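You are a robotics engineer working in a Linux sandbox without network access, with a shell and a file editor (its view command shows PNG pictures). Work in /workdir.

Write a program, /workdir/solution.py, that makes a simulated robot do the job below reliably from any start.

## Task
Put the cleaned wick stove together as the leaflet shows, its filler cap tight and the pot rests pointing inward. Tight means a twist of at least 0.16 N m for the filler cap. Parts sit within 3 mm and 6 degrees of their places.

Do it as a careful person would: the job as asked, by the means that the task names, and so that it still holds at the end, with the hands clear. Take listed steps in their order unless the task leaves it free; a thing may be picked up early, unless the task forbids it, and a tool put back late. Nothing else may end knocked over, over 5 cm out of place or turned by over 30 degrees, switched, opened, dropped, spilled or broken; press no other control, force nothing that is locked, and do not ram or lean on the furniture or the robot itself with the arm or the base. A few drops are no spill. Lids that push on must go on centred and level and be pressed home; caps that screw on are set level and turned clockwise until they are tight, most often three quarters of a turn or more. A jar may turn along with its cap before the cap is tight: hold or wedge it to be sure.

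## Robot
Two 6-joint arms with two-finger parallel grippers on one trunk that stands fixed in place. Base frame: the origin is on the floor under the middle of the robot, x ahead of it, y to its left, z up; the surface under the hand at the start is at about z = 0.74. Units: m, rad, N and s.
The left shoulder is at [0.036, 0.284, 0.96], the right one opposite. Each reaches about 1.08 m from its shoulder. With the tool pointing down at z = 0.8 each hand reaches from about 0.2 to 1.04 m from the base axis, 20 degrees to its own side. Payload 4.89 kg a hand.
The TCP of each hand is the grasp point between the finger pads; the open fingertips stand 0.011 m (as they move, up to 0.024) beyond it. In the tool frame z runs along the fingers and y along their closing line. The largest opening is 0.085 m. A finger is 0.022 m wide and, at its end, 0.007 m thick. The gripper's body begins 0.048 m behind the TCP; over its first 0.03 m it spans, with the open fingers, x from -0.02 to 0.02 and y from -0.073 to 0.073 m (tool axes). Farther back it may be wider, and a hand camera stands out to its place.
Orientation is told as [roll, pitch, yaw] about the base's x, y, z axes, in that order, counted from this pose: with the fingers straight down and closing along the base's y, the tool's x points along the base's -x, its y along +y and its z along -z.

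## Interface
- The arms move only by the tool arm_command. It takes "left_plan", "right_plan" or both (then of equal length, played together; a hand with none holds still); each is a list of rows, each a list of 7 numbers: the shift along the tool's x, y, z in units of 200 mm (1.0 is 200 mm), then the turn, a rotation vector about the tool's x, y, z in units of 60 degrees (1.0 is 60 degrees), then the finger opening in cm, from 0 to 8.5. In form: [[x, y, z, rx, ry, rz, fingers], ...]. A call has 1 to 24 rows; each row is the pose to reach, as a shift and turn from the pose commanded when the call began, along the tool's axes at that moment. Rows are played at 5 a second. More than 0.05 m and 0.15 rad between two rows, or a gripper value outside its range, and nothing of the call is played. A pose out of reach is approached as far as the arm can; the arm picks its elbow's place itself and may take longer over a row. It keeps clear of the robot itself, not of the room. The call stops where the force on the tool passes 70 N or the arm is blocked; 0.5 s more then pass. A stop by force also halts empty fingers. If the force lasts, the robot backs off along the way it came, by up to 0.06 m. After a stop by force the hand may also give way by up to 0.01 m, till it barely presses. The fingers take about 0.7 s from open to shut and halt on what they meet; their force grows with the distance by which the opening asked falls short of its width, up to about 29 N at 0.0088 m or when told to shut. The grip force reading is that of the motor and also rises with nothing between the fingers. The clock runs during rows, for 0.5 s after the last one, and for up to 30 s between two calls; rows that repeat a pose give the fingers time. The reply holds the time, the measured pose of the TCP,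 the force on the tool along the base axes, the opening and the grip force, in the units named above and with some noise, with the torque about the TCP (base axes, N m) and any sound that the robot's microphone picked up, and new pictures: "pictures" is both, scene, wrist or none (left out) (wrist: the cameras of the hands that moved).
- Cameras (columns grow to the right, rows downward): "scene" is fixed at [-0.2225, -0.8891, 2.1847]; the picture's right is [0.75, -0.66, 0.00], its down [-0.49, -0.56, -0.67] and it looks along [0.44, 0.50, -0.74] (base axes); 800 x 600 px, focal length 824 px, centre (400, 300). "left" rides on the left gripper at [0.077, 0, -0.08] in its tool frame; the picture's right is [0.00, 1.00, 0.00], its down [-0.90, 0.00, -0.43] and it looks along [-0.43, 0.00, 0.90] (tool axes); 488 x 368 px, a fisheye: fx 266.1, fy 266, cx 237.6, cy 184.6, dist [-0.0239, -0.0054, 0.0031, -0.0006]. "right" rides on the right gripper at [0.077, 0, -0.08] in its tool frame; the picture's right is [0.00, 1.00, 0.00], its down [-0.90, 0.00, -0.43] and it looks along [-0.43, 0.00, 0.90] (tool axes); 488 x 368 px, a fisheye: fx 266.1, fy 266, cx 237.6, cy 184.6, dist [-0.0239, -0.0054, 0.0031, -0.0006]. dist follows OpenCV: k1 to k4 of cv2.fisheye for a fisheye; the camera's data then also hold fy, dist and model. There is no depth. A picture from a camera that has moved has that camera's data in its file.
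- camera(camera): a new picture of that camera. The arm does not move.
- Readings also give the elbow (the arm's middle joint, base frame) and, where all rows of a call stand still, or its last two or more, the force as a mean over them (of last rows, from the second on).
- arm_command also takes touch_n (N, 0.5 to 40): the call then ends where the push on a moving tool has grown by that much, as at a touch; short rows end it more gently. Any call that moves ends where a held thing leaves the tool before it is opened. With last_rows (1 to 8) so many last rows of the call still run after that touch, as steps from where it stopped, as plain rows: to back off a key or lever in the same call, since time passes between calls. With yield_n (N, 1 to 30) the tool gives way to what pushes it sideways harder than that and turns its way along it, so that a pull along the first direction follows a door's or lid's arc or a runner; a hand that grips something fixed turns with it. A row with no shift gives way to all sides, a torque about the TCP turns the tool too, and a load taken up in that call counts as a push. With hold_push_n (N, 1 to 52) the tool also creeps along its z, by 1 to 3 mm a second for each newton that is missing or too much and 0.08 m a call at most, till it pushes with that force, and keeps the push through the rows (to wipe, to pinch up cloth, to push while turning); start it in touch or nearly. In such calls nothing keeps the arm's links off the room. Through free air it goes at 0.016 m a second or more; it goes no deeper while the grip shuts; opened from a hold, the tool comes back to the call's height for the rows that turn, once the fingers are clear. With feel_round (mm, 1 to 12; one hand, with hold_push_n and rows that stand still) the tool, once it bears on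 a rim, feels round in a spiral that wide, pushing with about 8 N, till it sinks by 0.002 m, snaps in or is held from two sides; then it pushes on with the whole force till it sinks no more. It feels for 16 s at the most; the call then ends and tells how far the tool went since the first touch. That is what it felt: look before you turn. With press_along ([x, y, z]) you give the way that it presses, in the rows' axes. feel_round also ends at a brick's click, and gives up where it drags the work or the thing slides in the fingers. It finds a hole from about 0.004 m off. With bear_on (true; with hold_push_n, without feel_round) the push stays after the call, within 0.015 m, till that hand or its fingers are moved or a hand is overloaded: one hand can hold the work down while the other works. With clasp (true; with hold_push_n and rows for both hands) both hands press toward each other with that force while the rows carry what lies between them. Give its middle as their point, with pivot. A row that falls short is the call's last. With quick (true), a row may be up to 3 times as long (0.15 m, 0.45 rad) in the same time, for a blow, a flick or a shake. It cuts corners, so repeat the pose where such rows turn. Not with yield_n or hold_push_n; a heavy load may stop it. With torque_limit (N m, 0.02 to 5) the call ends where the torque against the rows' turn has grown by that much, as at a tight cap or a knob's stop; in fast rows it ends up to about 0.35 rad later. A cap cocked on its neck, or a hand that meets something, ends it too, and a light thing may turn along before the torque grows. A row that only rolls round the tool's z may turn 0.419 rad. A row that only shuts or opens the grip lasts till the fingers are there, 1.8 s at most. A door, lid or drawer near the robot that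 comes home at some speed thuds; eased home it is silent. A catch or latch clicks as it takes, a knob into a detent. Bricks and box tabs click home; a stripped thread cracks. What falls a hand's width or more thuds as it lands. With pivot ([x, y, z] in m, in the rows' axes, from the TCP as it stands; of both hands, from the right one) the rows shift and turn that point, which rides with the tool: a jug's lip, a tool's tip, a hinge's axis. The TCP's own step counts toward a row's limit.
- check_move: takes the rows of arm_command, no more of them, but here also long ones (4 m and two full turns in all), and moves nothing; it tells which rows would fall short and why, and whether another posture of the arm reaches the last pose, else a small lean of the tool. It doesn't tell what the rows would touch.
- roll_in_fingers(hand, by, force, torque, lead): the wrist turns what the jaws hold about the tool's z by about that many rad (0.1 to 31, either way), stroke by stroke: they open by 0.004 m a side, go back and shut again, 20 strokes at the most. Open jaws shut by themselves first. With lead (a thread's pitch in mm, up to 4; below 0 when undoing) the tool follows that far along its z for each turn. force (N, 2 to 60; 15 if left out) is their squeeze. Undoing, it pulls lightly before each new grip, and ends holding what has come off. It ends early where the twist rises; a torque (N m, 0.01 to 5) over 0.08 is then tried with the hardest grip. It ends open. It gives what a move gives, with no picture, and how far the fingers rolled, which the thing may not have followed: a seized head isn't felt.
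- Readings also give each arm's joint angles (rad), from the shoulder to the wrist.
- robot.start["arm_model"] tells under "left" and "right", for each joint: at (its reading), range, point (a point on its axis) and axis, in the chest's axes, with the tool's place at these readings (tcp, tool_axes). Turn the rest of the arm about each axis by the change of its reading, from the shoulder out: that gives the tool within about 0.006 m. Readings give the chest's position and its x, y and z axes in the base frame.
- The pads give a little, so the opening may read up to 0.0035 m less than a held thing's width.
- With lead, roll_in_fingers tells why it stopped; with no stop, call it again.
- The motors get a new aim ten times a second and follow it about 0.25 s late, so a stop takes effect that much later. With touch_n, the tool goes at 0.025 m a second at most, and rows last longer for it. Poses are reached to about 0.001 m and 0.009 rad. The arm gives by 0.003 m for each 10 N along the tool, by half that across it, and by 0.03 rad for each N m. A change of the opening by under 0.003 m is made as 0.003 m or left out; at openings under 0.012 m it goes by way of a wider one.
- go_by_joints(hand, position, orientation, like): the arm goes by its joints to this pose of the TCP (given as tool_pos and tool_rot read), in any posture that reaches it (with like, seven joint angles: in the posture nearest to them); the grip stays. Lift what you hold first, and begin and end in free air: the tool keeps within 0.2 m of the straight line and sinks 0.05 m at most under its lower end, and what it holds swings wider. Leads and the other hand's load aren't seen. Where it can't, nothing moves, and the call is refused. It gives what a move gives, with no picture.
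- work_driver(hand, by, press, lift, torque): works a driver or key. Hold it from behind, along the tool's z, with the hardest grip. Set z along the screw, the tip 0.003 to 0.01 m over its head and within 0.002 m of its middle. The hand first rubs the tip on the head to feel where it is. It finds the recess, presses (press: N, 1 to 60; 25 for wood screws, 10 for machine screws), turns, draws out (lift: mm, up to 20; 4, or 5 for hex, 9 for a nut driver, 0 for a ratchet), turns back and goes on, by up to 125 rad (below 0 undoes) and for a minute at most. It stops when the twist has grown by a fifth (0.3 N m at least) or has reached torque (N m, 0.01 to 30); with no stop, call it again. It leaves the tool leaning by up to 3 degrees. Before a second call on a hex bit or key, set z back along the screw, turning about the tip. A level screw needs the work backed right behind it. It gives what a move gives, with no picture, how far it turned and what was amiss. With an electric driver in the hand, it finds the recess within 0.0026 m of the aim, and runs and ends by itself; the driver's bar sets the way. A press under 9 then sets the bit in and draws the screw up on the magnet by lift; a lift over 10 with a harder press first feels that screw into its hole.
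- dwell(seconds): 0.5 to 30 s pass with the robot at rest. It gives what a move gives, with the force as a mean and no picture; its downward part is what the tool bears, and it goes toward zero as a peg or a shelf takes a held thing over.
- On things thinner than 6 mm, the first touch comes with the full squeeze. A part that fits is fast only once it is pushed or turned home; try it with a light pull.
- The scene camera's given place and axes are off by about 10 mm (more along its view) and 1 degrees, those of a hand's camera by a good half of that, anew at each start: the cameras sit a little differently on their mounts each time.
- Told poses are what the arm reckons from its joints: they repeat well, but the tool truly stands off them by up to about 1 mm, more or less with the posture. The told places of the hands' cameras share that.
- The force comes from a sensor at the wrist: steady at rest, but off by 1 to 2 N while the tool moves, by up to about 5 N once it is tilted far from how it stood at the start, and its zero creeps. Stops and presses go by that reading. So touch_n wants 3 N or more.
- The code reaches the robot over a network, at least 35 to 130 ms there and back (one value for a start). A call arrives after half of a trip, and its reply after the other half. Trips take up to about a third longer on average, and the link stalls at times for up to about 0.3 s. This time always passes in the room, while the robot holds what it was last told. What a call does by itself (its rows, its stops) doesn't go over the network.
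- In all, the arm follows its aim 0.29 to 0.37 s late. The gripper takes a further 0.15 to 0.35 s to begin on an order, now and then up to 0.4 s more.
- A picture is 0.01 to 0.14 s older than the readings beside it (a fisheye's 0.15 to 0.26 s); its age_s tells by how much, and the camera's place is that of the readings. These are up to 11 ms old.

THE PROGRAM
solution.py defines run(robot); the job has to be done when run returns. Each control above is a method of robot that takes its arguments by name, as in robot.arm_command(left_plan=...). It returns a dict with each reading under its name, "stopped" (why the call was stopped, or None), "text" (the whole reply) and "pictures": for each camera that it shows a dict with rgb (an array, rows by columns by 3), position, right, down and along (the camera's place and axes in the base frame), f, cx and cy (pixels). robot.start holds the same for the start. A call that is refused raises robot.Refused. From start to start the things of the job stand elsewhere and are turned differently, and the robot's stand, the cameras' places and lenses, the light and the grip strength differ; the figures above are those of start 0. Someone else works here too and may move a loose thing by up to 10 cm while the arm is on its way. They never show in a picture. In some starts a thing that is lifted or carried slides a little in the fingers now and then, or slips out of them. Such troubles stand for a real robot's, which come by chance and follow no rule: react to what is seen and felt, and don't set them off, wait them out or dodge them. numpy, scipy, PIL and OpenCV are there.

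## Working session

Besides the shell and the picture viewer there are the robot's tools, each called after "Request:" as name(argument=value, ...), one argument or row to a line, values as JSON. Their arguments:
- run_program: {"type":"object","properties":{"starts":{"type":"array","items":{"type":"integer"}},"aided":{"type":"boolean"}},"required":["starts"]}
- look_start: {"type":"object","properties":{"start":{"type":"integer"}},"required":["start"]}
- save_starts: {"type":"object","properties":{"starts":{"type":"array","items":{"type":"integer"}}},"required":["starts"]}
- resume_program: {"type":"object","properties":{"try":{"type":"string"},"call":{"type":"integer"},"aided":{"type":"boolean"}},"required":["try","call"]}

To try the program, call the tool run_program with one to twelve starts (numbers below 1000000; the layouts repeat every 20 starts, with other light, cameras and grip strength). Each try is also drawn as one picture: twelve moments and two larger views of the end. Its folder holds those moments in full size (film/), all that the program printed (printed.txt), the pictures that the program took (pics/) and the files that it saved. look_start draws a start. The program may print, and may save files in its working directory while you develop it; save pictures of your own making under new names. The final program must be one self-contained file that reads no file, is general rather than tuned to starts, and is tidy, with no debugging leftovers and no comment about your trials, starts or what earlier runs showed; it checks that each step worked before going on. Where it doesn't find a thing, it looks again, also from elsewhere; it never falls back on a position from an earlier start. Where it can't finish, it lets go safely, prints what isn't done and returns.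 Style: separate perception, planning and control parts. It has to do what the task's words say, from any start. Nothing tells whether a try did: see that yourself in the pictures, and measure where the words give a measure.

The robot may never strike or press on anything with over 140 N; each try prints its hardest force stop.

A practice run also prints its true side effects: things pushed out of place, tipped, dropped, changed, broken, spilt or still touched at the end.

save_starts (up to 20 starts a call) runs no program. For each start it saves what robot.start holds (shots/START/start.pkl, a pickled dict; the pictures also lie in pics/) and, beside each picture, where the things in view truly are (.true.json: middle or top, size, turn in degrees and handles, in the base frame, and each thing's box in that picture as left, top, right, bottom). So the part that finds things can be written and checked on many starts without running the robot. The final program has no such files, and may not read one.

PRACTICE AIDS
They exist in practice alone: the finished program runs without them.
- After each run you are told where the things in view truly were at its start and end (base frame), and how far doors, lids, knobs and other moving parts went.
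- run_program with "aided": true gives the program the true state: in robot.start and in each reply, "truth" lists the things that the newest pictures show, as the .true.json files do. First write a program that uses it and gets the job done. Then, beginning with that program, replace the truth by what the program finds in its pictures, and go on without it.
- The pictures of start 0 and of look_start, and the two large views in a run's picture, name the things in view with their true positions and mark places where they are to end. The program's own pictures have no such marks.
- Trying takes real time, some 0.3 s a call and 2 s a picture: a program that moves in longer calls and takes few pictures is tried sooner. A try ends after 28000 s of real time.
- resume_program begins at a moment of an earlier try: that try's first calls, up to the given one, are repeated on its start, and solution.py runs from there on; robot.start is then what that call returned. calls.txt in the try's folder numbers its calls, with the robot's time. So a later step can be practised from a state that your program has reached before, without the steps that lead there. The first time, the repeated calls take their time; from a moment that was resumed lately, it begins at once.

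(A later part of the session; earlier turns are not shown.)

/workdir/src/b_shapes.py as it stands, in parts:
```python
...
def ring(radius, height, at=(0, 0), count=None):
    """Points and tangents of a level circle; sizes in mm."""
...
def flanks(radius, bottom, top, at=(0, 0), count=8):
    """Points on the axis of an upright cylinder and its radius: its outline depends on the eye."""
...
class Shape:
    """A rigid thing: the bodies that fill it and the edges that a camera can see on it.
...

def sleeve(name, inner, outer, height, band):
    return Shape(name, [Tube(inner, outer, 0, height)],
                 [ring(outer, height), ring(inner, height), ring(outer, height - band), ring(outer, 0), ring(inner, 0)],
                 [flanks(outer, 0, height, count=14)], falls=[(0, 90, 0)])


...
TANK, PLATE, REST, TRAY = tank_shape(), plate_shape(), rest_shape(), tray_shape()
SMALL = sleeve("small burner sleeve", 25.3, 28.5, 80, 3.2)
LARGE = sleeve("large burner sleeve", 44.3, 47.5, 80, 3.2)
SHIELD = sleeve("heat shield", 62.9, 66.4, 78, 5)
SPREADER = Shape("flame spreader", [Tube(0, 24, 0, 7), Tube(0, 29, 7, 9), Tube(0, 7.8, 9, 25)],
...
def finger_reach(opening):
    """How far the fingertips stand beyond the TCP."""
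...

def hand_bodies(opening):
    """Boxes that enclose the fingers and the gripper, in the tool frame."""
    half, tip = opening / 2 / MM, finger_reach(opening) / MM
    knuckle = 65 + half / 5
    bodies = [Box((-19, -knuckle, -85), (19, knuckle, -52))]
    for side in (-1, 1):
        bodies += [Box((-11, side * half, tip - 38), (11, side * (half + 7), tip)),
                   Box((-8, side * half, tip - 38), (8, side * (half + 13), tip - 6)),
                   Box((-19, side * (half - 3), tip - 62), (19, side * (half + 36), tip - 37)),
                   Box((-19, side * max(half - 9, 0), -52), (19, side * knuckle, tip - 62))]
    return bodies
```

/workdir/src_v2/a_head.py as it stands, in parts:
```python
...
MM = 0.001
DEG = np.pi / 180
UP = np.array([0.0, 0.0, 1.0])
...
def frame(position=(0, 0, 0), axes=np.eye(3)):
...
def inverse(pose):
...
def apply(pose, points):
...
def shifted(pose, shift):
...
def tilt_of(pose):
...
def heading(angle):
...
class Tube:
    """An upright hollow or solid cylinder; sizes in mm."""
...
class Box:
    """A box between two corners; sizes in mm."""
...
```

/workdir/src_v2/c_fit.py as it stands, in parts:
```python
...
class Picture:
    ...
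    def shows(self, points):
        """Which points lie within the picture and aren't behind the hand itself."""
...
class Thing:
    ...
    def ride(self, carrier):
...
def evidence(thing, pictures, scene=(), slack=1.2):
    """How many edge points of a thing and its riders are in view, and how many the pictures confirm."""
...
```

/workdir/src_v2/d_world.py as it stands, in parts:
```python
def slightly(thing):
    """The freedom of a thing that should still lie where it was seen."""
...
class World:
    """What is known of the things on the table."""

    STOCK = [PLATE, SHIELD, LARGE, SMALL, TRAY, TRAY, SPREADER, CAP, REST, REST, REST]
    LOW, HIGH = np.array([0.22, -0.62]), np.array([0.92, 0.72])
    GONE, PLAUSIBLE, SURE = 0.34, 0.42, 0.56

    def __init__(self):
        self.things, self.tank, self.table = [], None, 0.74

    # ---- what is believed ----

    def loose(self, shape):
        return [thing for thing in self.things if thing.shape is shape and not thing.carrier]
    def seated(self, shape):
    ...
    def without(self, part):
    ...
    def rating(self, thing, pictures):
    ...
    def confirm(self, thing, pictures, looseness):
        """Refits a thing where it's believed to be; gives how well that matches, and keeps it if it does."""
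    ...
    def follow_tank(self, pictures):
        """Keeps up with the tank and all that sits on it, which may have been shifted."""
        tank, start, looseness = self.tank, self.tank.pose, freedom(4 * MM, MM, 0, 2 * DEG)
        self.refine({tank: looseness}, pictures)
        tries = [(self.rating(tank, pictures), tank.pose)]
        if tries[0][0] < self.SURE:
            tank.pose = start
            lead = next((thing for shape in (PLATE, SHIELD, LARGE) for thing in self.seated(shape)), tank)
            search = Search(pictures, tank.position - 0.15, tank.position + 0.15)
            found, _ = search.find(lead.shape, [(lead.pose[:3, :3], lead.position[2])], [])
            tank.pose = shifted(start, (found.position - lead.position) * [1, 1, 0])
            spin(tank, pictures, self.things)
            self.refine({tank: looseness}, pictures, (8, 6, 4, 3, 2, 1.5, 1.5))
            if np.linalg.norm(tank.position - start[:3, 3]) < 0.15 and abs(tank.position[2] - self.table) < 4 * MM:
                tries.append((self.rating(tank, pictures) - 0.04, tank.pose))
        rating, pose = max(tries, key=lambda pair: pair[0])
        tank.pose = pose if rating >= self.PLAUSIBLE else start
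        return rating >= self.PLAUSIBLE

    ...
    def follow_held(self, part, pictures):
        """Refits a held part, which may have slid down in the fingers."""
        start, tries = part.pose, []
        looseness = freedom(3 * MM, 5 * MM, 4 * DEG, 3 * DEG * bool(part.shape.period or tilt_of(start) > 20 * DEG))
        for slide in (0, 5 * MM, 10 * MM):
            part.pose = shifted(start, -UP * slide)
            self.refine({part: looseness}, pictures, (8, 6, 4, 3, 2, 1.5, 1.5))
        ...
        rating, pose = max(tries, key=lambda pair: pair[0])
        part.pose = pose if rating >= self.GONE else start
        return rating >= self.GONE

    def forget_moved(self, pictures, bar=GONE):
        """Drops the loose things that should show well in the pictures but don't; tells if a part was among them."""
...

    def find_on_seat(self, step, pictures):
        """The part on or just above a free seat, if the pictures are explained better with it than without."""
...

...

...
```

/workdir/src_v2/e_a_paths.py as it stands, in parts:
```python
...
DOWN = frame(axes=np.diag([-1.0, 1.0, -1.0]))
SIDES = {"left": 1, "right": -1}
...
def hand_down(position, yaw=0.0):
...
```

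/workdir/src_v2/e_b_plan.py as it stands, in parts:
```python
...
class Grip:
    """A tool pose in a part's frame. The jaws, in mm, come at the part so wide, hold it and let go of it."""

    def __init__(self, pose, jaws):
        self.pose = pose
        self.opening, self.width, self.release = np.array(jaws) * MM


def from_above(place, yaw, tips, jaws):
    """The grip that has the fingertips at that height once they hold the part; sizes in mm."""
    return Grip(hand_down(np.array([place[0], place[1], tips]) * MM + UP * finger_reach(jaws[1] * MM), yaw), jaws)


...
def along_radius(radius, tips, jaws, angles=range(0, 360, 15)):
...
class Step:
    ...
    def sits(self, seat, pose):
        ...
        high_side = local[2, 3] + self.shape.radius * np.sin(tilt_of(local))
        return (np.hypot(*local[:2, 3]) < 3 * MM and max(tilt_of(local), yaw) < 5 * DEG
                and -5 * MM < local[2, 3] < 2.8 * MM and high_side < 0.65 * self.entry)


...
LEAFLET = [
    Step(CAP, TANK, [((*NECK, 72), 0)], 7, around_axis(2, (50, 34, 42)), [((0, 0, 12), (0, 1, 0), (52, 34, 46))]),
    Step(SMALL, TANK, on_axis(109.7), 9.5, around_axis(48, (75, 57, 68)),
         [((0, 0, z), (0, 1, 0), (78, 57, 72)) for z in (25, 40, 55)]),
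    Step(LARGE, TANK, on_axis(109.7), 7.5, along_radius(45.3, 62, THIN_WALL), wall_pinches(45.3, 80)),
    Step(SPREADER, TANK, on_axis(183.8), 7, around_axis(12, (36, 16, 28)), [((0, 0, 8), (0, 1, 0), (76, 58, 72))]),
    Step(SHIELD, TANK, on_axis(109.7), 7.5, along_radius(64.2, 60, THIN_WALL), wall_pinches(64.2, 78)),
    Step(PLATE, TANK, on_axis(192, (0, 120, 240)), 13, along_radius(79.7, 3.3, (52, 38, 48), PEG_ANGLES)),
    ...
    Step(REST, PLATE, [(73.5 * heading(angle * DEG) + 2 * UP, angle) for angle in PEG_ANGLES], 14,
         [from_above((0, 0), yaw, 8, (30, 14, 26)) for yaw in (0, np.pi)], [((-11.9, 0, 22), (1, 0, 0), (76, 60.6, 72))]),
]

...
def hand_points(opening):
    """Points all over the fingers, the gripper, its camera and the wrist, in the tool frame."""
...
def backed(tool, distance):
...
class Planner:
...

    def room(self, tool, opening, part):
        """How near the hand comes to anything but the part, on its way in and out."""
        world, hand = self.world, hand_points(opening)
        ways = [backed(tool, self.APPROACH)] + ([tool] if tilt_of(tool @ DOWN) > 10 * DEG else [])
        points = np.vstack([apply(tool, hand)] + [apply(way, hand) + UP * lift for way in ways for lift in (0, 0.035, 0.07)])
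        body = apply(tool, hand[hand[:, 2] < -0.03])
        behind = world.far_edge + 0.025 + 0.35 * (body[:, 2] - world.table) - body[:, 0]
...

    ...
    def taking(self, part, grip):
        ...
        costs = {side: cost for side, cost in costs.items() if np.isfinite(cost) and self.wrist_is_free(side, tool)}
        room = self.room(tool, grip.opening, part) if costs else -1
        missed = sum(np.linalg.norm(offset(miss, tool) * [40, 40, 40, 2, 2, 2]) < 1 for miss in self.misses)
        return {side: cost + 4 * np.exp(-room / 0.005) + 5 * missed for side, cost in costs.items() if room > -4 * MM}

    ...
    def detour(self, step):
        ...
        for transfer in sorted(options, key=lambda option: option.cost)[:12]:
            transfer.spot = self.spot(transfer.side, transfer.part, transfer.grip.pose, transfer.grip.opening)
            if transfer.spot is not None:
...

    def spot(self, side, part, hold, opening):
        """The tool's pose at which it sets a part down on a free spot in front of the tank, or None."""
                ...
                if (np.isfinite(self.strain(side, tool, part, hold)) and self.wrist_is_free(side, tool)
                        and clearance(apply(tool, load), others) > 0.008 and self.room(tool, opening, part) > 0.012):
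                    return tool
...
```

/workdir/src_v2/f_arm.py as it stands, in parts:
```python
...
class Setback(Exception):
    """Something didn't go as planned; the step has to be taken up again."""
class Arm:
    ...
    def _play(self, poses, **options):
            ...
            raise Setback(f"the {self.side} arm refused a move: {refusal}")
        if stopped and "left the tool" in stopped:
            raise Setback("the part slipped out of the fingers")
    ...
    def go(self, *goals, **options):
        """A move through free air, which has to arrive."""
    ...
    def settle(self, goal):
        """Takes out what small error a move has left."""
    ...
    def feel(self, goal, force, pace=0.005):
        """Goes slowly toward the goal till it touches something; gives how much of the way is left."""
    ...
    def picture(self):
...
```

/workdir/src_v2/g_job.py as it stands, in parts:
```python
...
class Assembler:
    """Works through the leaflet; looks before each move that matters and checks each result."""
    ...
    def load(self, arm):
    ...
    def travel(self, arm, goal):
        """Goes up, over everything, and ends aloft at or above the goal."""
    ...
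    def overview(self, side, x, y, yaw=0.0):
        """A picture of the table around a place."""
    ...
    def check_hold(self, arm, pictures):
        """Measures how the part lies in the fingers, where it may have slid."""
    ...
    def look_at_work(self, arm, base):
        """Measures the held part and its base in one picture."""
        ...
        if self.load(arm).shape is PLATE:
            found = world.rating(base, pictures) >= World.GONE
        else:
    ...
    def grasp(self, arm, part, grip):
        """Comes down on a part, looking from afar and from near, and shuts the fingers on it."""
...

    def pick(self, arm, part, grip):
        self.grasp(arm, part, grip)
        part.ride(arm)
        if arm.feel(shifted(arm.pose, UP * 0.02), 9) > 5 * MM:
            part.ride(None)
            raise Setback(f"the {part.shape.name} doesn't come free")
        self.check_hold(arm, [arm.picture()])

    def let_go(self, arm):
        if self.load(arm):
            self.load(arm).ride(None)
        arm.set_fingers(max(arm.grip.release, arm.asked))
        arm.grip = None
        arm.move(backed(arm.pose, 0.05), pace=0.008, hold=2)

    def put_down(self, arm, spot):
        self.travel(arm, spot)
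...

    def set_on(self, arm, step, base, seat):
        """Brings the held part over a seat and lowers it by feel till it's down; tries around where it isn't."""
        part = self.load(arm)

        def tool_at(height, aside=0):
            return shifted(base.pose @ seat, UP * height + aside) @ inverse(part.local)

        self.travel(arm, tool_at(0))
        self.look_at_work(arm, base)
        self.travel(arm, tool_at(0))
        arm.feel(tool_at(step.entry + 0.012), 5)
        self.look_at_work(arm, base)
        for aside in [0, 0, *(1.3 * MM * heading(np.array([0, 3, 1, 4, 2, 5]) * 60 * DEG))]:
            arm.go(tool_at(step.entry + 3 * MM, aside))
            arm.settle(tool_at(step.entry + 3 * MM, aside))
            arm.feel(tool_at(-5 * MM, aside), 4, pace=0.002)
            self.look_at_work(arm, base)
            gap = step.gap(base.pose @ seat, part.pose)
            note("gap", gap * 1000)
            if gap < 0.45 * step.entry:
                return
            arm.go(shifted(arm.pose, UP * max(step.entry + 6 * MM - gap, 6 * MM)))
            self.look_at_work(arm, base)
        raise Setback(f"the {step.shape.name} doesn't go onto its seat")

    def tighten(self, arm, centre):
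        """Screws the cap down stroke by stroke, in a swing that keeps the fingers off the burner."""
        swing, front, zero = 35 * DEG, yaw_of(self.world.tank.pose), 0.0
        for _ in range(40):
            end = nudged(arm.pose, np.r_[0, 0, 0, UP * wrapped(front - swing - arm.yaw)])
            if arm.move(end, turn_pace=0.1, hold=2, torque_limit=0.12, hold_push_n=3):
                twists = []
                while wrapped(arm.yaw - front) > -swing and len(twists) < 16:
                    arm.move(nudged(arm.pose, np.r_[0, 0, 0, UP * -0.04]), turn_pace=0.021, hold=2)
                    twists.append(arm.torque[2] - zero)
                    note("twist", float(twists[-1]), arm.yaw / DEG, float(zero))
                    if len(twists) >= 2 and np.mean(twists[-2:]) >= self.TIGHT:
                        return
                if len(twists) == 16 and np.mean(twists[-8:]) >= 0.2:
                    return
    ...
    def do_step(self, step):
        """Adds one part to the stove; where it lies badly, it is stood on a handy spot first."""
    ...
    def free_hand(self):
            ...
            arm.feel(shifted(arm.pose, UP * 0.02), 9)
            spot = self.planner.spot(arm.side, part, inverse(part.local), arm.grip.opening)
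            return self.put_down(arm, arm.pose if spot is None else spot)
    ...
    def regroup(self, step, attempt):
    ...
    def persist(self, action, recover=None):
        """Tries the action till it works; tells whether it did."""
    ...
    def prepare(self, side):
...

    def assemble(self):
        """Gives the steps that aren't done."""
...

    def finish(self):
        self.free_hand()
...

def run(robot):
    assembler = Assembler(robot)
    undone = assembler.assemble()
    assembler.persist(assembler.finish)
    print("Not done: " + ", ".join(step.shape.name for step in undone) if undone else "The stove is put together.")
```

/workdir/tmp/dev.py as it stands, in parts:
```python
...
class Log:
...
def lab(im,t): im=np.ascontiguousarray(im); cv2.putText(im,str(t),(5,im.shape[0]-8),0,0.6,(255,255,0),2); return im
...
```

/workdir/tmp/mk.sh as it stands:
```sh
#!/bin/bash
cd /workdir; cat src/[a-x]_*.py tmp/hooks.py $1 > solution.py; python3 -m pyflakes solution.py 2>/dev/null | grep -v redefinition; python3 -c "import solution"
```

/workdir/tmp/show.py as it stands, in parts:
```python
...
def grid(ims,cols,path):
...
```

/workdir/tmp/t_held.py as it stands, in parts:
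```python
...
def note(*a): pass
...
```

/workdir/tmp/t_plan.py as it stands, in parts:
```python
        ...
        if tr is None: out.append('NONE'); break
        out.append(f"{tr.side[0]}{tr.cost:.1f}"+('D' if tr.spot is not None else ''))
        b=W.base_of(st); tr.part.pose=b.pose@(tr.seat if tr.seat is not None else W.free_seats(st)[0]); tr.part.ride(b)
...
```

View /workdir/tmp/a.png

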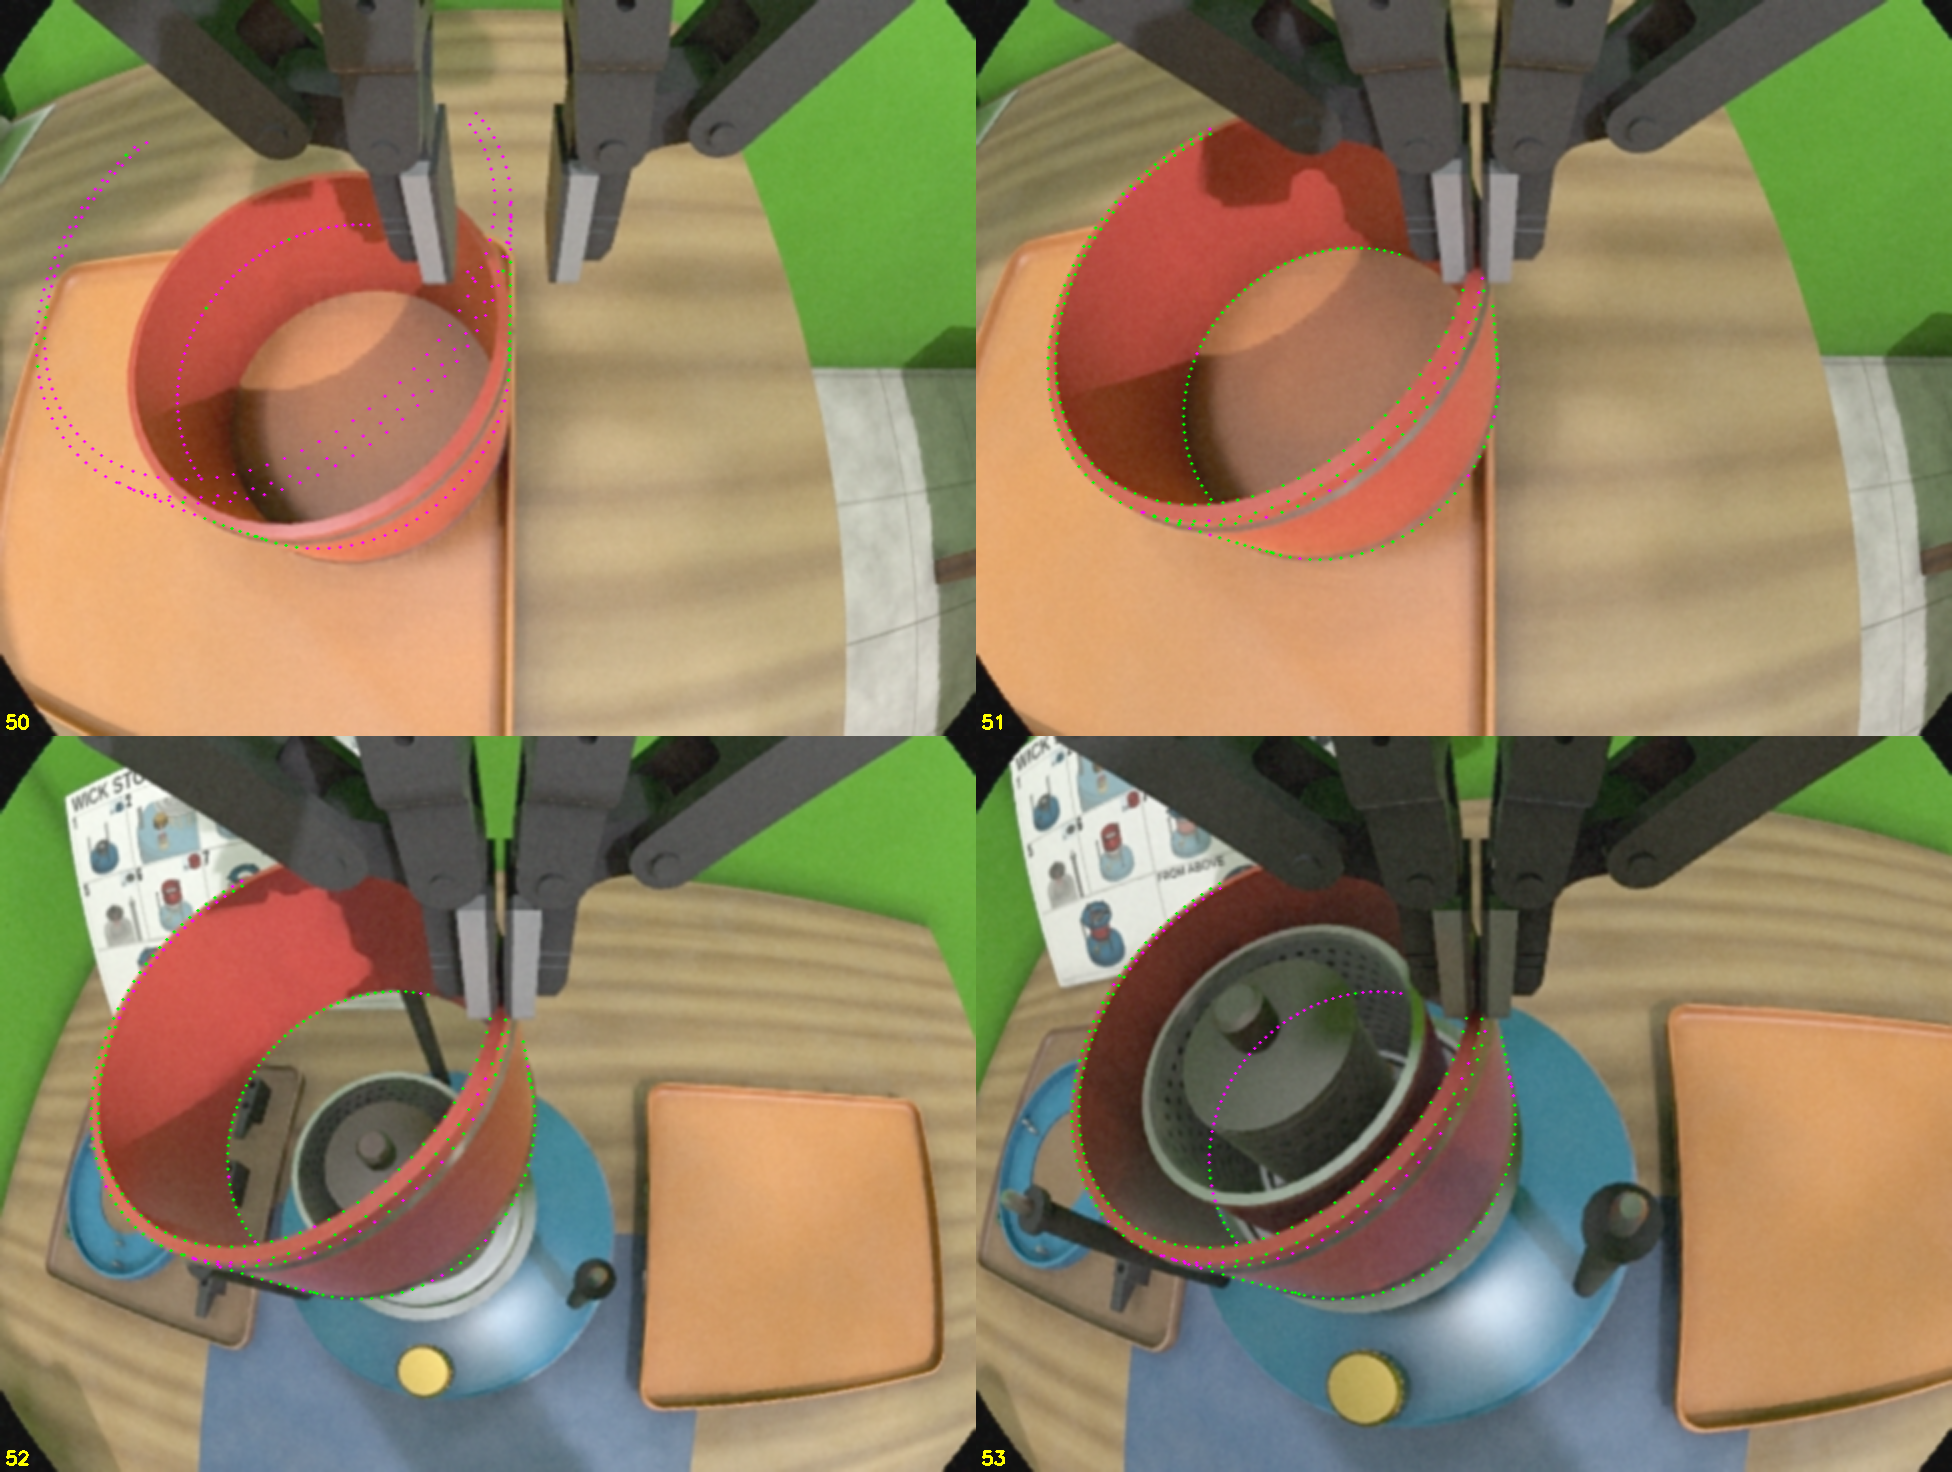

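```bash
cd /workdir; python3 - <<'E'
import re
p='src/b_shapes.py'; s=open(p).read()
s=s.replace("""def sleeve(name, inner, outer, height, band):
    return Shape(name, [Tube(inner, outer, 0, height)],
                 [ring(outer, height), ring(inner, height), ring(outer, height - band), ring(outer, 0), ring(inner, 0)],
                 [flanks(outer, 0, height, count=14)], falls=[(0, 90, 0)])
""","""def sleeve(name, inner, outer, height, seams=()):
    edges = [ring(radius, z) for radius in (inner, outer) for z in (0, height)] + [ring(outer, z) for z in seams]
    return Shape(name, [Tube(inner, outer, 0, height)], edges, [flanks(outer, 0, height, count=14)], falls=[(0, 90, 0)])
""")
s=s.replace("80, 3.2)","80, [76.8])").replace("62.9, 66.4, 78, 5)","62.9, 66.4, 78)")
open(p,'w').write(s)
E
python3 tmp/t_held.py
```

```text
filler cap           33 mean [-0.1   0.07 -0.04 -0.1   0.69  0.  ] sd [0.35 0.5  0.39 0.35 0.32 0.  ] max [0.84 1.03 1.1  0.99 1.43 0.01] rating [0.6  0.63 0.67]
small burner sleeve  78 mean [ 0.65  0.28 -0.58 -0.14  0.29  0.  ] sd [0.63 0.4  0.7  0.12 0.39 0.  ] max [2.14 1.02 3.65 0.36 1.52 0.02] rating [0.54 0.56 0.6 ]
large burner sleeve  36 mean [-0.1  -0.21  0.14  0.11 -0.12 -0.  ] sd [0.65 0.85 0.34 0.27 0.17 0.  ] max [1.66 1.84 0.95 0.74 0.43 0.01] rating [0.65 0.71 0.78]
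flame spreader       36 mean [ 1.03  0.16 -1.18 -0.03 -0.45  0.  ] sd [0.61 0.86 0.7  0.4  0.29 0.01] max [2.16 1.8  3.08 1.06 1.17 0.02] rating [0.48 0.52 0.58]
heat shield          36 mean [-0.07 -1.42  1.74  0.94  0.02 -0.  ] sd [1.23 2.42 5.08 1.68 0.2  0.01] max [ 2.49 11.14 20.4   7.99  0.76  0.02] rating [0.61 0.66 0.74]
pot rest             113 mean [ 0.02  0.01  0.    0.23 -0.43 -0.01] sd [0.6  0.57 2.12 0.41 0.88 0.43] max [ 2.12  1.28 12.03  1.    5.03  1.03] rating [0.5  0.56 0.64]
small burner sleeve [ 1.31  0.05 -3.6  -0.06 -0.16  0.    0.55  1.   38.  ]
small burner sleeve [ 1.49  0.37 -3.65 -0.02 -0.07  0.01  0.59  1.   44.  ]
flame spreader [ 2.16 -0.05 -3.08 -0.31 -0.19  0.02  0.5   1.   70.  ]
flame spreader [ 0.73  0.6  -0.85 -0.06 -0.57  0.01  0.48 12.   46.  ]
heat shield [-0.05 -1.61  3.29  0.63 -0.42 -0.01  0.72 10.   52.  ]
heat shield [-0.42 -1.6   3.15  0.78 -0.46 -0.01  0.67 10.   53.  ]
heat shield [ 1.8  -4.78 14.34  3.45 -0.04  0.02  0.75  8.   51.  ]
heat shield [ 2.49 -9.66 19.72  6.88  0.1   0.02  0.73  8.   52.  ]
heat shield [  2.16 -11.14  20.4    7.99  -0.05   0.01   0.72   8.    53.  ]
pot rest [ 0.24 -0.37 12.03 -0.32 -0.43  0.12  0.61 13.   74.  ]
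pot rest [-0.7  -0.91 11.87 -0.39 -0.85  0.33  0.53 13.   75.  ]
pot rest [-0.79 -0.91 11.97 -0.47 -0.68  0.3   0.55 13.   76.  ]
```

```bash
cd /workdir; python3 - <<'E'
def sub(p,a,b,n=1):
    s=open(p).read(); assert s.count(a)>=1,(p,a); open(p,'w').write(s.replace(a,b))
p='src/e_b_plan.py'
sub(p,'''    """A tool pose in a part's frame. The jaws, in mm, come at the part so wide, hold it and let go of it."""

    def __init__(self, pose, jaws):
        self.pose = pose
''','''    """A tool pose in a part's frame. The jaws, in mm, come at the part so wide, hold it and let go of it."""

    def __init__(self, pose, jaws, flaw=0.0):
        self.pose, self.flaw = pose, flaw
''')
sub(p,'''def from_above(place, yaw, tips, jaws):
    """The grip that has the fingertips at that height once they hold the part; sizes in mm."""
    return Grip(hand_down(np.array([place[0], place[1], tips]) * MM + UP * finger_reach(jaws[1] * MM), yaw), jaws)
''','''def from_above(place, yaw, tips, jaws, flaw=0.0):
    """The grip that has the fingertips at that height once they hold the part; sizes in mm."""
    position = np.array([place[0], place[1], tips]) * MM + UP * finger_reach(jaws[1] * MM)
    return Grip(hand_down(position, yaw), jaws, flaw)
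''')
sub(p,"along_radius(45.3, 62,","along_radius(45.3, 57,"); sub(p,"along_radius(64.2, 60,","along_radius(64.2, 55,")
sub(p,'''         [from_above((0, 0), yaw, 8, (30, 14, 26)) for yaw in (0, np.pi)], [((-11.9, 0, 22), (1, 0, 0), (76, 60.6, 72))]),
''','''         [from_above((0, 0), yaw, tips, (30, 14, 26), flaw) for yaw in (0, np.pi) for tips, flaw in ((5, 0), (13, 1))],
         [((-11.9, 0, 22), (1, 0, 0), (76, 60.6, 72))]),
''')
sub(p,"np.hypot(*local[:2, 3]) < 3 * MM","np.hypot(*local[:2, 3]) < 4 * MM")
sub(p,'''    def room(self, tool, opening, part):
        """How near the hand comes to anything but the part, on its way in and out."""
        world, hand = self.world, hand_points(opening)
        ways = [backed(tool, self.APPROACH)] + ([tool] if tilt_of(tool @ DOWN) > 10 * DEG else [])
        points = np.vstack([apply(tool, hand)] + [apply(way, hand) + UP * lift for way in ways for lift in (0, 0.035, 0.07)])
''','''    def room(self, tool, grip, part):
        """How near the hand comes to anything but the part, on its way in and out and while it shuts."""
        world, hand = self.world, hand_points(grip.opening)
        ways = [backed(tool, self.APPROACH)] + ([tool] if tilt_of(tool @ DOWN) > 10 * DEG else [])
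        points = [apply(way, hand) + UP * lift for way in ways for lift in (0, 0.035, 0.07)]
        points = np.vstack(points + [apply(tool, hand), apply(tool, hand_points(grip.width))])
''')
sub(p,"self.room(tool, grip.opening, part) if costs","self.room(tool, grip, part) if costs")
sub(p,"        return {side: cost + 4 * np.exp(-room / 0.005) + 5 * missed for side, cost in costs.items() if room > -4 * MM}",
"""        drawback = grip.flaw + 4 * np.exp(-room / 0.005) + 5 * missed
        return {side: cost + drawback for side, cost in costs.items() if room > -3 * MM}""")
sub(p,"transfer.part, transfer.grip.pose, transfer.grip.opening)","transfer.part, transfer.grip.pose, transfer.grip)")
sub(p,"def spot(self, side, part, hold, opening):","def spot(self, side, part, hold, grip):")
sub(p,"self.room(tool, opening, part) > 0.012","self.room(tool, grip, part) > 0.012")
p='src/g_job.py'
sub(p,"inverse(part.local), arm.grip.opening)","inverse(part.local), arm.grip)")
E
sed -i 's/out.append(f"{tr.side\[0\]}{tr.cost:.1f}"/out.append(f"{tr.side[0]}{tr.cost:.1f}@{lean_and_yaw(tr.part.pose@tr.grip.pose)[1]\/DEG:.0f}"+("s" if tr.grip.flaw else "")/' tmp/t_plan.py; python3 tmp/t_plan.py
```

```text
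0 ['r1.4@-45', 'r0.0@15', 'r0.1@15', 'r0.0@6', 'r0.0@-15', 'l0.2@40', 'l1.1@2', 'l1.2@2', 'l1.8@2'] 2.0s
1 ['r0.3@32', 'l0.0@-30', 'l0.3@15', 'l0.0@-42', 'r0.7@-0', 'l0.1@34', 'l1.1@-4', 'l1.2@-4', 'l2.0@176'] 2.1s
2 ['r1.4@60', 'l0.2@-30', 'r0.4@-45', 'l0.0@-49', 'r0.2@-0', 'l0.2@38', 'l1.0@0', 'l1.1@0', 'l1.8@0'] 1.9s
3 ['r1.4@-45', 'l0.1@-45', 'r0.2@45', 'l0.0@-52', 'r0.1@-0', 'l0.2@37', 'l0.9@-1', 'l1.1@-1', 'l1.8@-1'] 1.9s
4 ['r0.1@2', 'r0.0@30', 'r0.1@45', 'r0.0@13', 'r0.0@-17', 'l0.2@-43', 'l0.9@-4', 'l1.2@-4', 'l1.4@1'] 2.0s
5 ['r1.6@-44', 'r0.2@16', 'r0.3@46', 'l0.1@-26', 'r0.1@-14', 'l0.2@38', 'l1.1@0', 'l1.4@0', 'l1.7@0'] 1.9s
6 ['r0.1@4', 'l0.1@-45', 'r0.1@45', 'l0.0@-57', 'r0.0@-0', 'l0.2@38', 'l1.0@0', 'l1.1@0', 'l1.7@0'] 1.9s
7 ['r2.4@77', 'l0.1@-60', 'r0.1@37', 'r0.1@3', 'r0.0@-0', 'l0.2@35', 'l0.7@-3', 'l1.0@-3', 'l1.7@-3'] 2.0s
8 ['r1.4@45', 'l0.0@-45', 'r0.2@45', 'l0.0@-16', 'r0.2@-7', 'l0.2@38', 'l1.0@0', 'l1.1@0', 'l1.9@0'] 1.9s
9 ['r0.1@-0', 'l0.1@-45', 'r0.2@45', 'l0.0@-55', 'r0.1@-0', 'l0.2@38', 'l1.0@0', 'l1.1@0', 'l1.7@0'] 1.9s
10 ['r1.9@57', 'r0.3@11', 'r0.3@-49', 'r0.3@-5', 'r0.1@-4', 'l0.3@40', 'l1.0@2', 'l1.4@2', 'l1.7@2'] 1.9s
11 ['r1.5@-39', 'l0.1@-39', 'r0.3@-39', 'l0.0@-48', 'r0.1@-9', 'l0.2@39', 'l1.0@1', 'l1.2@1', 'l1.8@1'] 1.9s
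12 ['r0.0@-12', 'r0.0@15', 'r0.1@-45', 'r0.0@9', 'r0.0@-19', 'l0.2@37', 'l1.0@-1', 'r1.2@-1', 'l1.6@-1'] 1.9s
13 ['r0.1@-1', 'r0.1@4', 'r0.1@-56', 'r0.0@0', 'r0.0@-11', 'l0.3@38', 'l1.1@0', 'l1.4@0', 'l1.7@0'] 1.9s
14 ['r5.2@84', 'l0.0@-47', 'l0.3@-2', 'l0.2@-15', 'r0.2@-2', 'l0.2@39', 'l0.9@1', 'l1.1@1', 'l1.8@1'] 1.9s
15 ['r1.6@45', 'l0.3@-45', 'l0.8@30', 'l0.2@5', 'r0.7@-15', 'l0.3@35', 'l1.2@-3', 'l1.4@-3', 'l1.9@-3'] 1.7s
16 ['r0.2@6', 'l0.1@-45', 'r0.2@45', 'l0.0@-52', 'r0.1@-0', 'l0.2@34', 'l1.0@-4', 'l1.2@-4', 'l1.8@-4'] 1.6s
17 ['r0.0@-3', 'r0.2@15', 'r0.3@45', 'l0.0@-46', 'r0.1@-15', 'l0.2@38', 'l1.1@0', 'l1.3@0', 'l1.7@0'] 1.6s
18 ['r1.4@-45', 'l0.1@-45', 'r0.1@45', 'r0.1@5', 'r0.0@-0', 'l0.2@37', 'l1.0@-1', 'l1.2@-1', 'l1.8@-1'] 1.8s
19 ['r1.4@-45', 'l0.0@-45', 'r0.1@45', 'r0.1@-2', 'r0.0@-0', 'l0.2@38', 'l1.0@0', 'l1.1@0', 'l1.7@0'] 1.8s
```

```bash
cd /workdir; python3 - <<'E'
p='src/b_shapes.py'; s=open(p).read()
i=s.index("def hand_bodies")
s=s[:i]+'''def hand_bodies(opening):
    """Boxes that enclose the fingers, their links and the gripper's body, in the tool frame."""
    half, tip = opening / 2 / MM, finger_reach(opening) / MM
    bodies = [Box((-19, -40, -85), (19, 40, -52)), Box((-13, -69, -85), (13, 69, -52))]
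    for side in (-1, 1):
        bodies += [Box((-11, side * half, tip - 38), (11, side * (half + 7), tip)),
                   Box((-8, side * half, tip - 38), (8, side * (half + 13), tip - 6)),
                   Box((-19, side * (half - 3), tip - 62), (19, side * (half + 18), tip - 37)),
                   Box((-19, side * max(half - 9, 0), -52), (19, side * (half + 18), tip - 62)),
                   Box((-13, side * half, -52), (13, side * max(half + 36, 51 + half / 2), tip - 37))]
    return bodies


'''
open(p,'w').write(s)
E
python3 - <<'E'
exec(open('tmp/dev.py').read())
L=Log(19,8); ims=[]; seen=[]
for i in range(len(L)):
    o=round(L.L[i]['opening']*1000)
    if any(abs(o-x)<9 for x in seen): continue
    seen.append(o); p=L[i]
    rays=p.rays(np.dstack(np.meshgrid(*map(np.arange,p.size))).astype(float)); clear=p.shows(p.eye+0.3*rays.reshape(-1,3)).reshape(rays.shape[:2])
    im=(255*(p.rgb/255)**0.6).astype(np.uint8); m=cv2.resize(clear.astype(np.uint8),None,fx=2,fy=2,interpolation=cv2.INTER_NEAREST); im=cv2.resize(im,None,fx=2,fy=2)
    im[cv2.morphologyEx(m,cv2.MORPH_GRADIENT,np.ones((2,2)))>0]=(255,255,0); ims.append(lab(im[::-1,::-1][:400],o))
grid(ims[:6],2,'tmp/a.png')
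E
```

```text
(no output)
```

View /workdir/tmp/a.png

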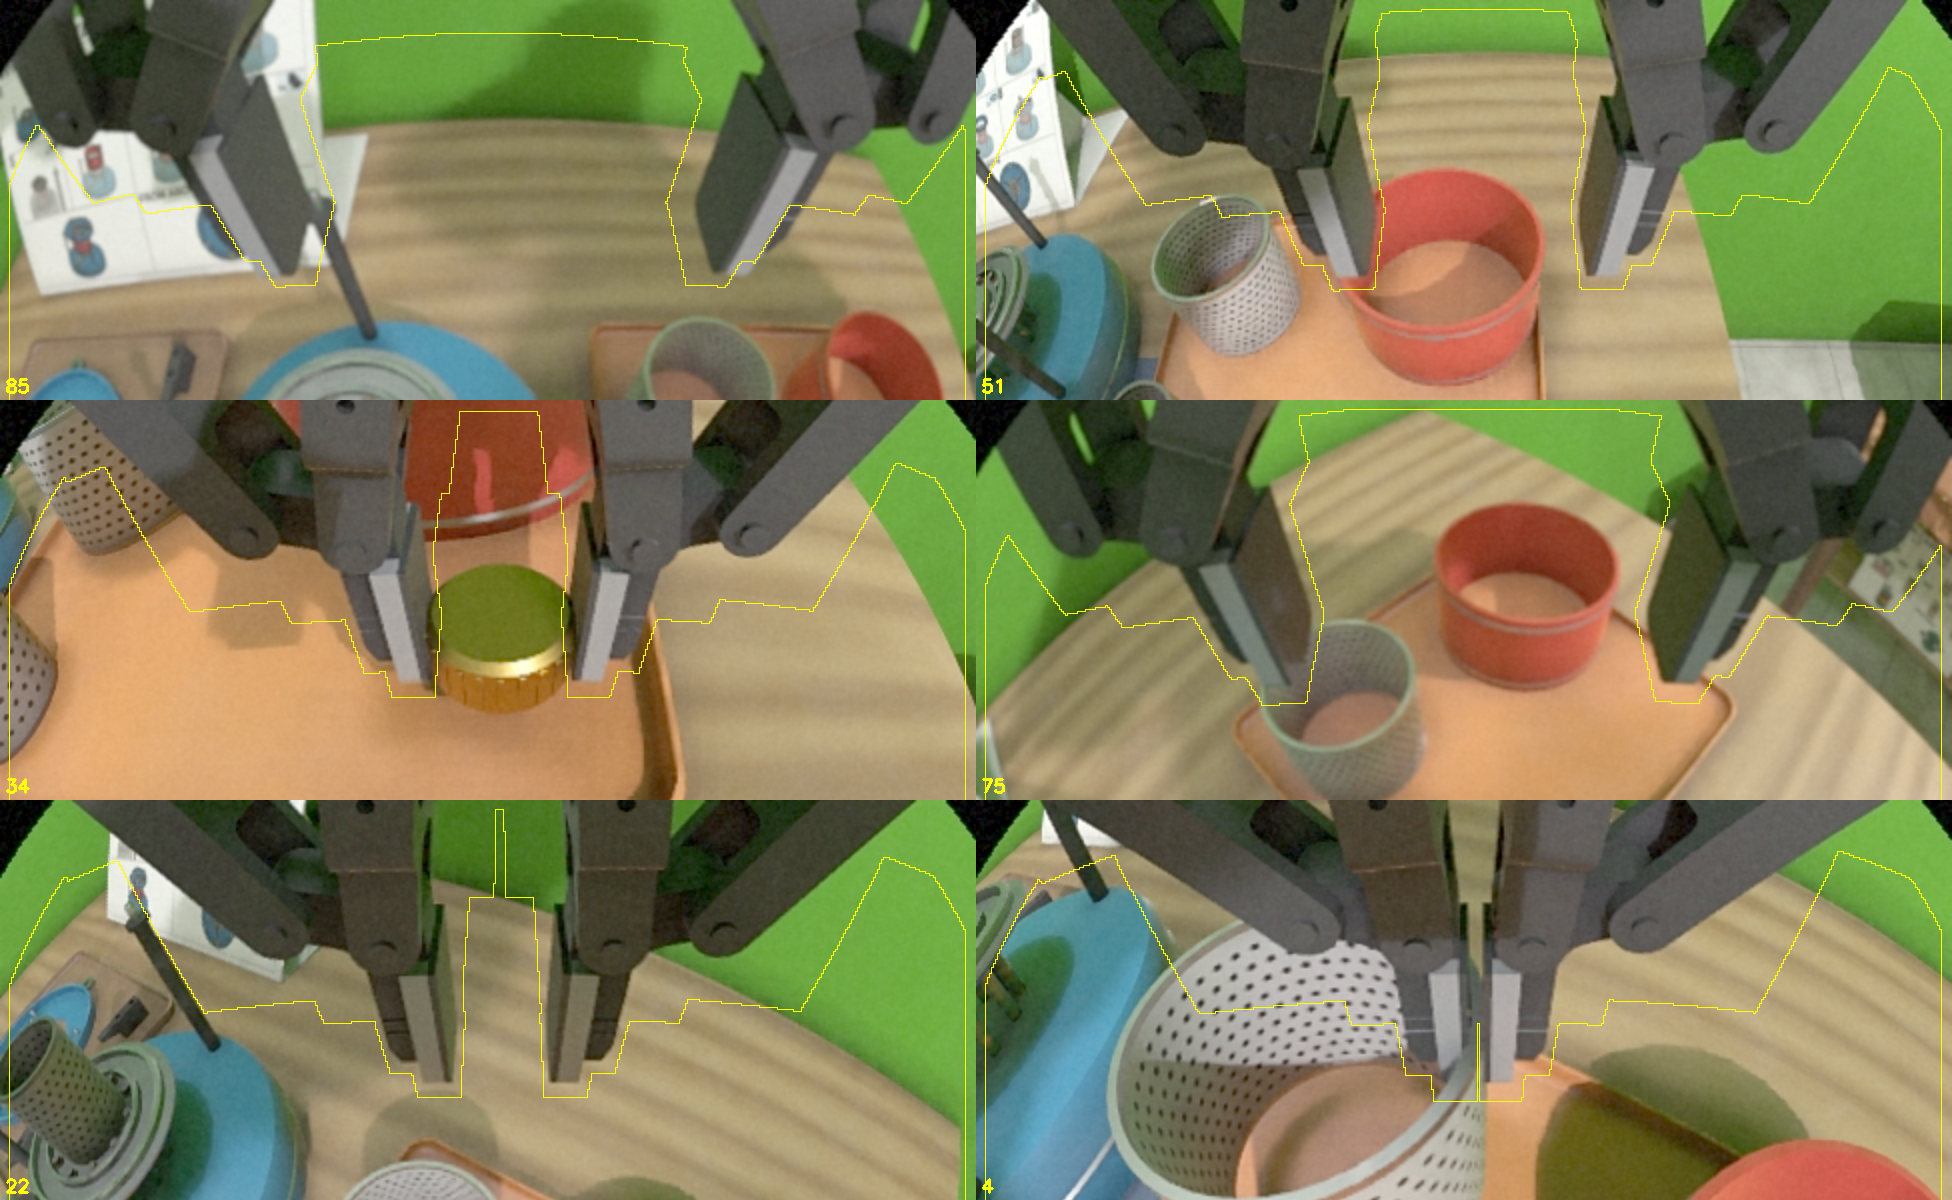

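```bash
cd /workdir; python3 tmp/t_plan.py | cut -c1-130 | awk 'NR==1||NR==8||NR==11||NR==15||NR==16'; cat > tmp/ed.py <<'E'
def sub(p,a,b):
    p='/workdir/src/'+p; s=open(p).read(); assert s.count(a)==1,(p,s.count(a),a); open(p,'w').write(s.replace(a,b))
def between(p,a,b,new):
    p='/workdir/src/'+p; s=open(p).read(); i=s.index(a); j=s.index(b,i) if b else len(s); open(p,'w').write(s[:i]+new+s[j:])
E
```

```text
0 ['r1.4@-45', 'r0.0@15', 'r0.1@15', 'r0.0@6', 'r0.0@-15', 'l0.2@40', 'l1.1@2', 'l1.2@2', 'l1.8@2'] 2.1s
7 ['r2.4@77', 'l0.1@-60', 'r0.1@37', 'r0.1@3', 'r0.0@-0', 'l0.2@35', 'l0.7@-3', 'l1.0@-3', 'l1.7@-3'] 2.1s
10 ['r1.2@57', 'r0.3@11', 'r0.3@-49', 'r0.3@-5', 'r0.1@-4', 'l0.2@40', 'l1.0@2', 'l1.4@2', 'l1.7@2'] 1.9s
14 ['r3.3@84', 'l0.0@-47', 'l0.3@-2', 'l0.2@-15', 'r0.2@-2', 'l0.2@39', 'l0.9@1', 'l1.1@1', 'l1.8@1'] 2.4s
15 ['r1.6@45', 'l0.3@-45', 'l0.8@30', 'l0.2@5', 'r0.7@-15', 'l0.3@35', 'l1.2@-3', 'l1.4@-3', 'l1.9@-3'] 2.1s
```

```bash
cd /workdir; python3 - <<'E'
exec(open('tmp/ed.py').read())
g='g_job.py'
between(g,"    def pick(self","    def let_go",'''    def pick(self, arm, part, grip):
        """Takes a part and lifts it clear of the ground; one that hangs badly is set back."""
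        self.grasp(arm, part, grip)
        place = part.pose
        part.ride(arm)
        if arm.feel(shifted(arm.pose, UP * 0.02), 9) > 5 * MM:
            part.ride(None)
            raise Setback(f"the {part.shape.name} doesn't come free")
        self.check_hold(arm, [arm.picture()])
        if np.linalg.norm((part.pose @ grip.pose)[:3, 3] - arm.position) > 6 * MM:
            arm.feel(shifted(arm.pose, -UP * 0.022), 4, pace=0.003)
            self.let_go(arm)
            part.pose = place
            raise Setback(f"the {part.shape.name} slid in the fingers")

''')
between(g,"    def set_on(self","    def tighten",'''    def set_on(self, arm, step, base, seat):
        """Brings the held part over a seat and lowers it by feel till it's down; tries around where it isn't."""
        part = self.load(arm)

        def tool_at(height, aside=0):
            return shifted(base.pose @ seat, UP * height + aside) @ inverse(part.local)

        def lined_up():
            error = tool_at(step.entry)[:3, 3] - arm.position
            return np.hypot(*error[:2]) < 7 * MM and error[2] > -0.025

        def line_up():
            for _ in range(3):
                if lined_up():
                    return
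                arm.feel(shifted(arm.pose, UP * 0.01), 9)
                self.travel(arm, tool_at(0))
                self.look_at_work(arm, base)
                self.travel(arm, tool_at(0))
                arm.feel(tool_at(step.entry + 0.012), 5)
                self.look_at_work(arm, base)
            if not lined_up():
                raise Setback(f"the {part.shape.name} doesn't get near its seat")

        for aside in [0, 0, *(1.3 * MM * heading(np.array([0, 3, 1, 4, 2, 5]) * 60 * DEG))]:
            line_up()
            arm.go(tool_at(step.entry + 3 * MM, aside))
            arm.settle(tool_at(step.entry + 3 * MM, aside))
            arm.feel(tool_at(-5 * MM, aside), 4, pace=0.002)
            self.look_at_work(arm, base)
            gap = min(step.gap(base.pose @ seat, pose) for pose in (part.pose, arm.pose @ inverse(arm.grip.pose)))
            note("gap", gap * 1000, step.gap(base.pose @ seat, part.pose) * 1000)
            if gap < 0.45 * step.entry and lined_up():
                return
            arm.go(shifted(arm.pose, UP * max(step.entry + 6 * MM - gap, 6 * MM)))
            self.look_at_work(arm, base)
        raise Setback(f"the {part.shape.name} doesn't go onto its seat")

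''')
sub(g,"""                arm.feel(shifted(arm.pose, UP * 0.01), 9)
""","")
between(g,"    def assemble(self","    def finish",'''    def inspect(self):
        """Looks the stove over from above, so that a part that has left its place counts as not done."""
        x, y, _ = self.world.tank.position
        side = self.active.side if self.active else "left"
        pictures = [self.overview(side, x - 0.02, y + aside) for aside in (-0.05, 0.05)]
        if not self.world.follow_tank(pictures):
            raise Setback("the stove isn't where it was")
        self.world.forget_unseated(pictures)

    def open_steps(self):
        return [step for index, step in enumerate(LEAFLET)
                if LEAFLET[:index + 1].count(step) > len(self.world.seated(step.shape))]

    def work_through(self, steps):
        for step in steps:
            self.planner.misses = []
            if not self.persist(lambda: self.do_step(step), lambda attempt: self.regroup(step, attempt)):
                return False
        return self.persist(self.inspect)

    def assemble(self):
        """Does all the steps; of those found undone at the end, only the rests can still be got at."""
        going = all(self.persist(lambda: self.prepare(side)) for side in SIDES) and self.work_through(LEAFLET)
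        for _ in range(2):
            if going and {step.shape for step in self.open_steps()} == {REST}:
                going = self.work_through(self.open_steps())

''')
between(g,"def run(robot)",None,'''def run(robot):
    assembler = Assembler(robot)
    assembler.assemble()
    assembler.persist(assembler.finish)
    undone = [step.shape.name for step in assembler.open_steps()]
    print("Not done: " + ", ".join(undone) if undone else "The stove is put together.")
''')
w='d_world.py'
sub(w,"GONE, PLAUSIBLE, SURE = 0.34, 0.42, 0.56","LOST, GONE, PLAUSIBLE, SURE = 0.25, 0.34, 0.42, 0.56")
sub(w,"""        tries = [(self.rating(tank, pictures), tank.pose)]
        if tries[0][0] < self.SURE:""","""        tries = [(self.rating(tank, pictures) + 0.05, tank.pose)]
        if tries[0][0] < self.SURE:""")
sub(w,"tries.append((self.rating(tank, pictures) - 0.04, tank.pose))","tries.append((self.rating(tank, pictures), tank.pose))")
sub(w,"""        part.pose = pose if rating >= self.GONE else start
        return rating >= self.GONE
""","""        part.pose = pose if rating >= self.GONE else start
        return rating >= self.LOST
""")
between(w,"    def forget_moved","    def find_on_seat",'''    def has_left(self, thing, pictures, bar):
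        """Whether a thing should show well in the pictures but doesn't."""
        in_view = evidence(thing, pictures, self.things)[0] > 0.4 * len(thing.shape.points)
        return in_view and self.confirm(thing, pictures, slightly(thing)) < bar

    def forget_moved(self, pictures, bar=GONE):
        """Drops the loose things that have left their places; tells if a part was among them."""
        gone = [thing for thing in self.without(self.tank) if not thing.carrier and self.has_left(thing, pictures, bar)]
        self.things = [thing for thing in self.things if thing not in gone]
        return any(thing.shape is not TRAY for thing in gone)

    def forget_unseated(self, pictures):
        self.things = [thing for thing in self.things
                       if not (thing.carrier and self.has_left(thing, pictures, self.LOST))]

''')
sub(g,"found = world.rating(base, pictures) >= World.GONE","found = world.rating(base, pictures) >= World.LOST + 0.04")
E
grep "look_at_work stove" runs/019_start*/notes.txt | awk '{print $NF}' | sort -n | tr '\n' ' '; echo; grep "follow_tank stove" runs/019_start*/notes.txt | awk '{print $NF}' | sort -n | head -30| tr '\n' ' '; echo;  grep " seated" runs/019_start*/notes.txt | awk '{print $NF,$7,$8}' | sort -n | head -12
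```

```text
0.42 0.43 0.46 0.48 0.48 0.49 0.49 0.50 0.51 0.51 0.51 0.51 0.54 0.54 0.55 0.55 0.55 0.55 0.56 0.56 0.57 0.58 0.59 0.62 0.63 0.63 0.64 0.64 0.65 0.66 0.67 0.67 0.67 0.68 0.70 0.74 
0.15 0.16 0.16 0.19 0.41 0.41 0.42 0.42 0.46 0.48 0.48 0.48 0.50 0.51 0.51 0.52 0.53 0.53 0.53 0.53 0.53 0.54 0.54 0.54 0.54 0.54 0.54 0.54 0.54 0.54 
0.43 flame spreader
0.46 flame spreader
0.47 pot rest
0.48 flame spreader
0.50 filler cap
0.50 flame spreader
0.50 flame spreader
0.50 flame spreader
0.50 flame spreader
0.51 filler cap
0.52 flame spreader
0.53 filler cap
```

```bash
cd /workdir; python3 - <<'E'
exec(open('tmp/ed.py').read())
sub('g_job.py',">= World.LOST + 0.04",">= World.GONE")
E
cat > tmp/chk.py <<'E'
# digest of a batch from the notes: chk.py RUN
import sys,glob,re
for d in sorted(glob.glob(f'/workdir/runs/{int(sys.argv[1]):03d}_start*'),key=lambda d:int(d.split('start')[1])):
    try: N=open(d+'/notes.txt').read().split('\n')
    except FileNotFoundError: print(d,'no notes'); continue
    gaps=[l.split(' gap ')[1].split() for l in N if ' gap ' in l]
    seat=[float(l.split()[-1]) for l in N if re.search(r'p\d+ seated',l)]
    tw=[l.split(' twist ')[1].split()[0] for l in N if ' twist ' in l]
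    print(d.split('start')[1],'gaps',' '.join(f'{float(g[-1]):.1f}' for g in gaps),'| seated min',min(seat,default=0),'| twist',' '.join(tw[-4:]))
    for l in N:
        if 'SETBACK' in l or 'heard' in l or 'left the tool' in l: print('    ',re.sub(' +',' ',l)[:170])
E
tmp/mk.sh
```

```text
(no output)
```

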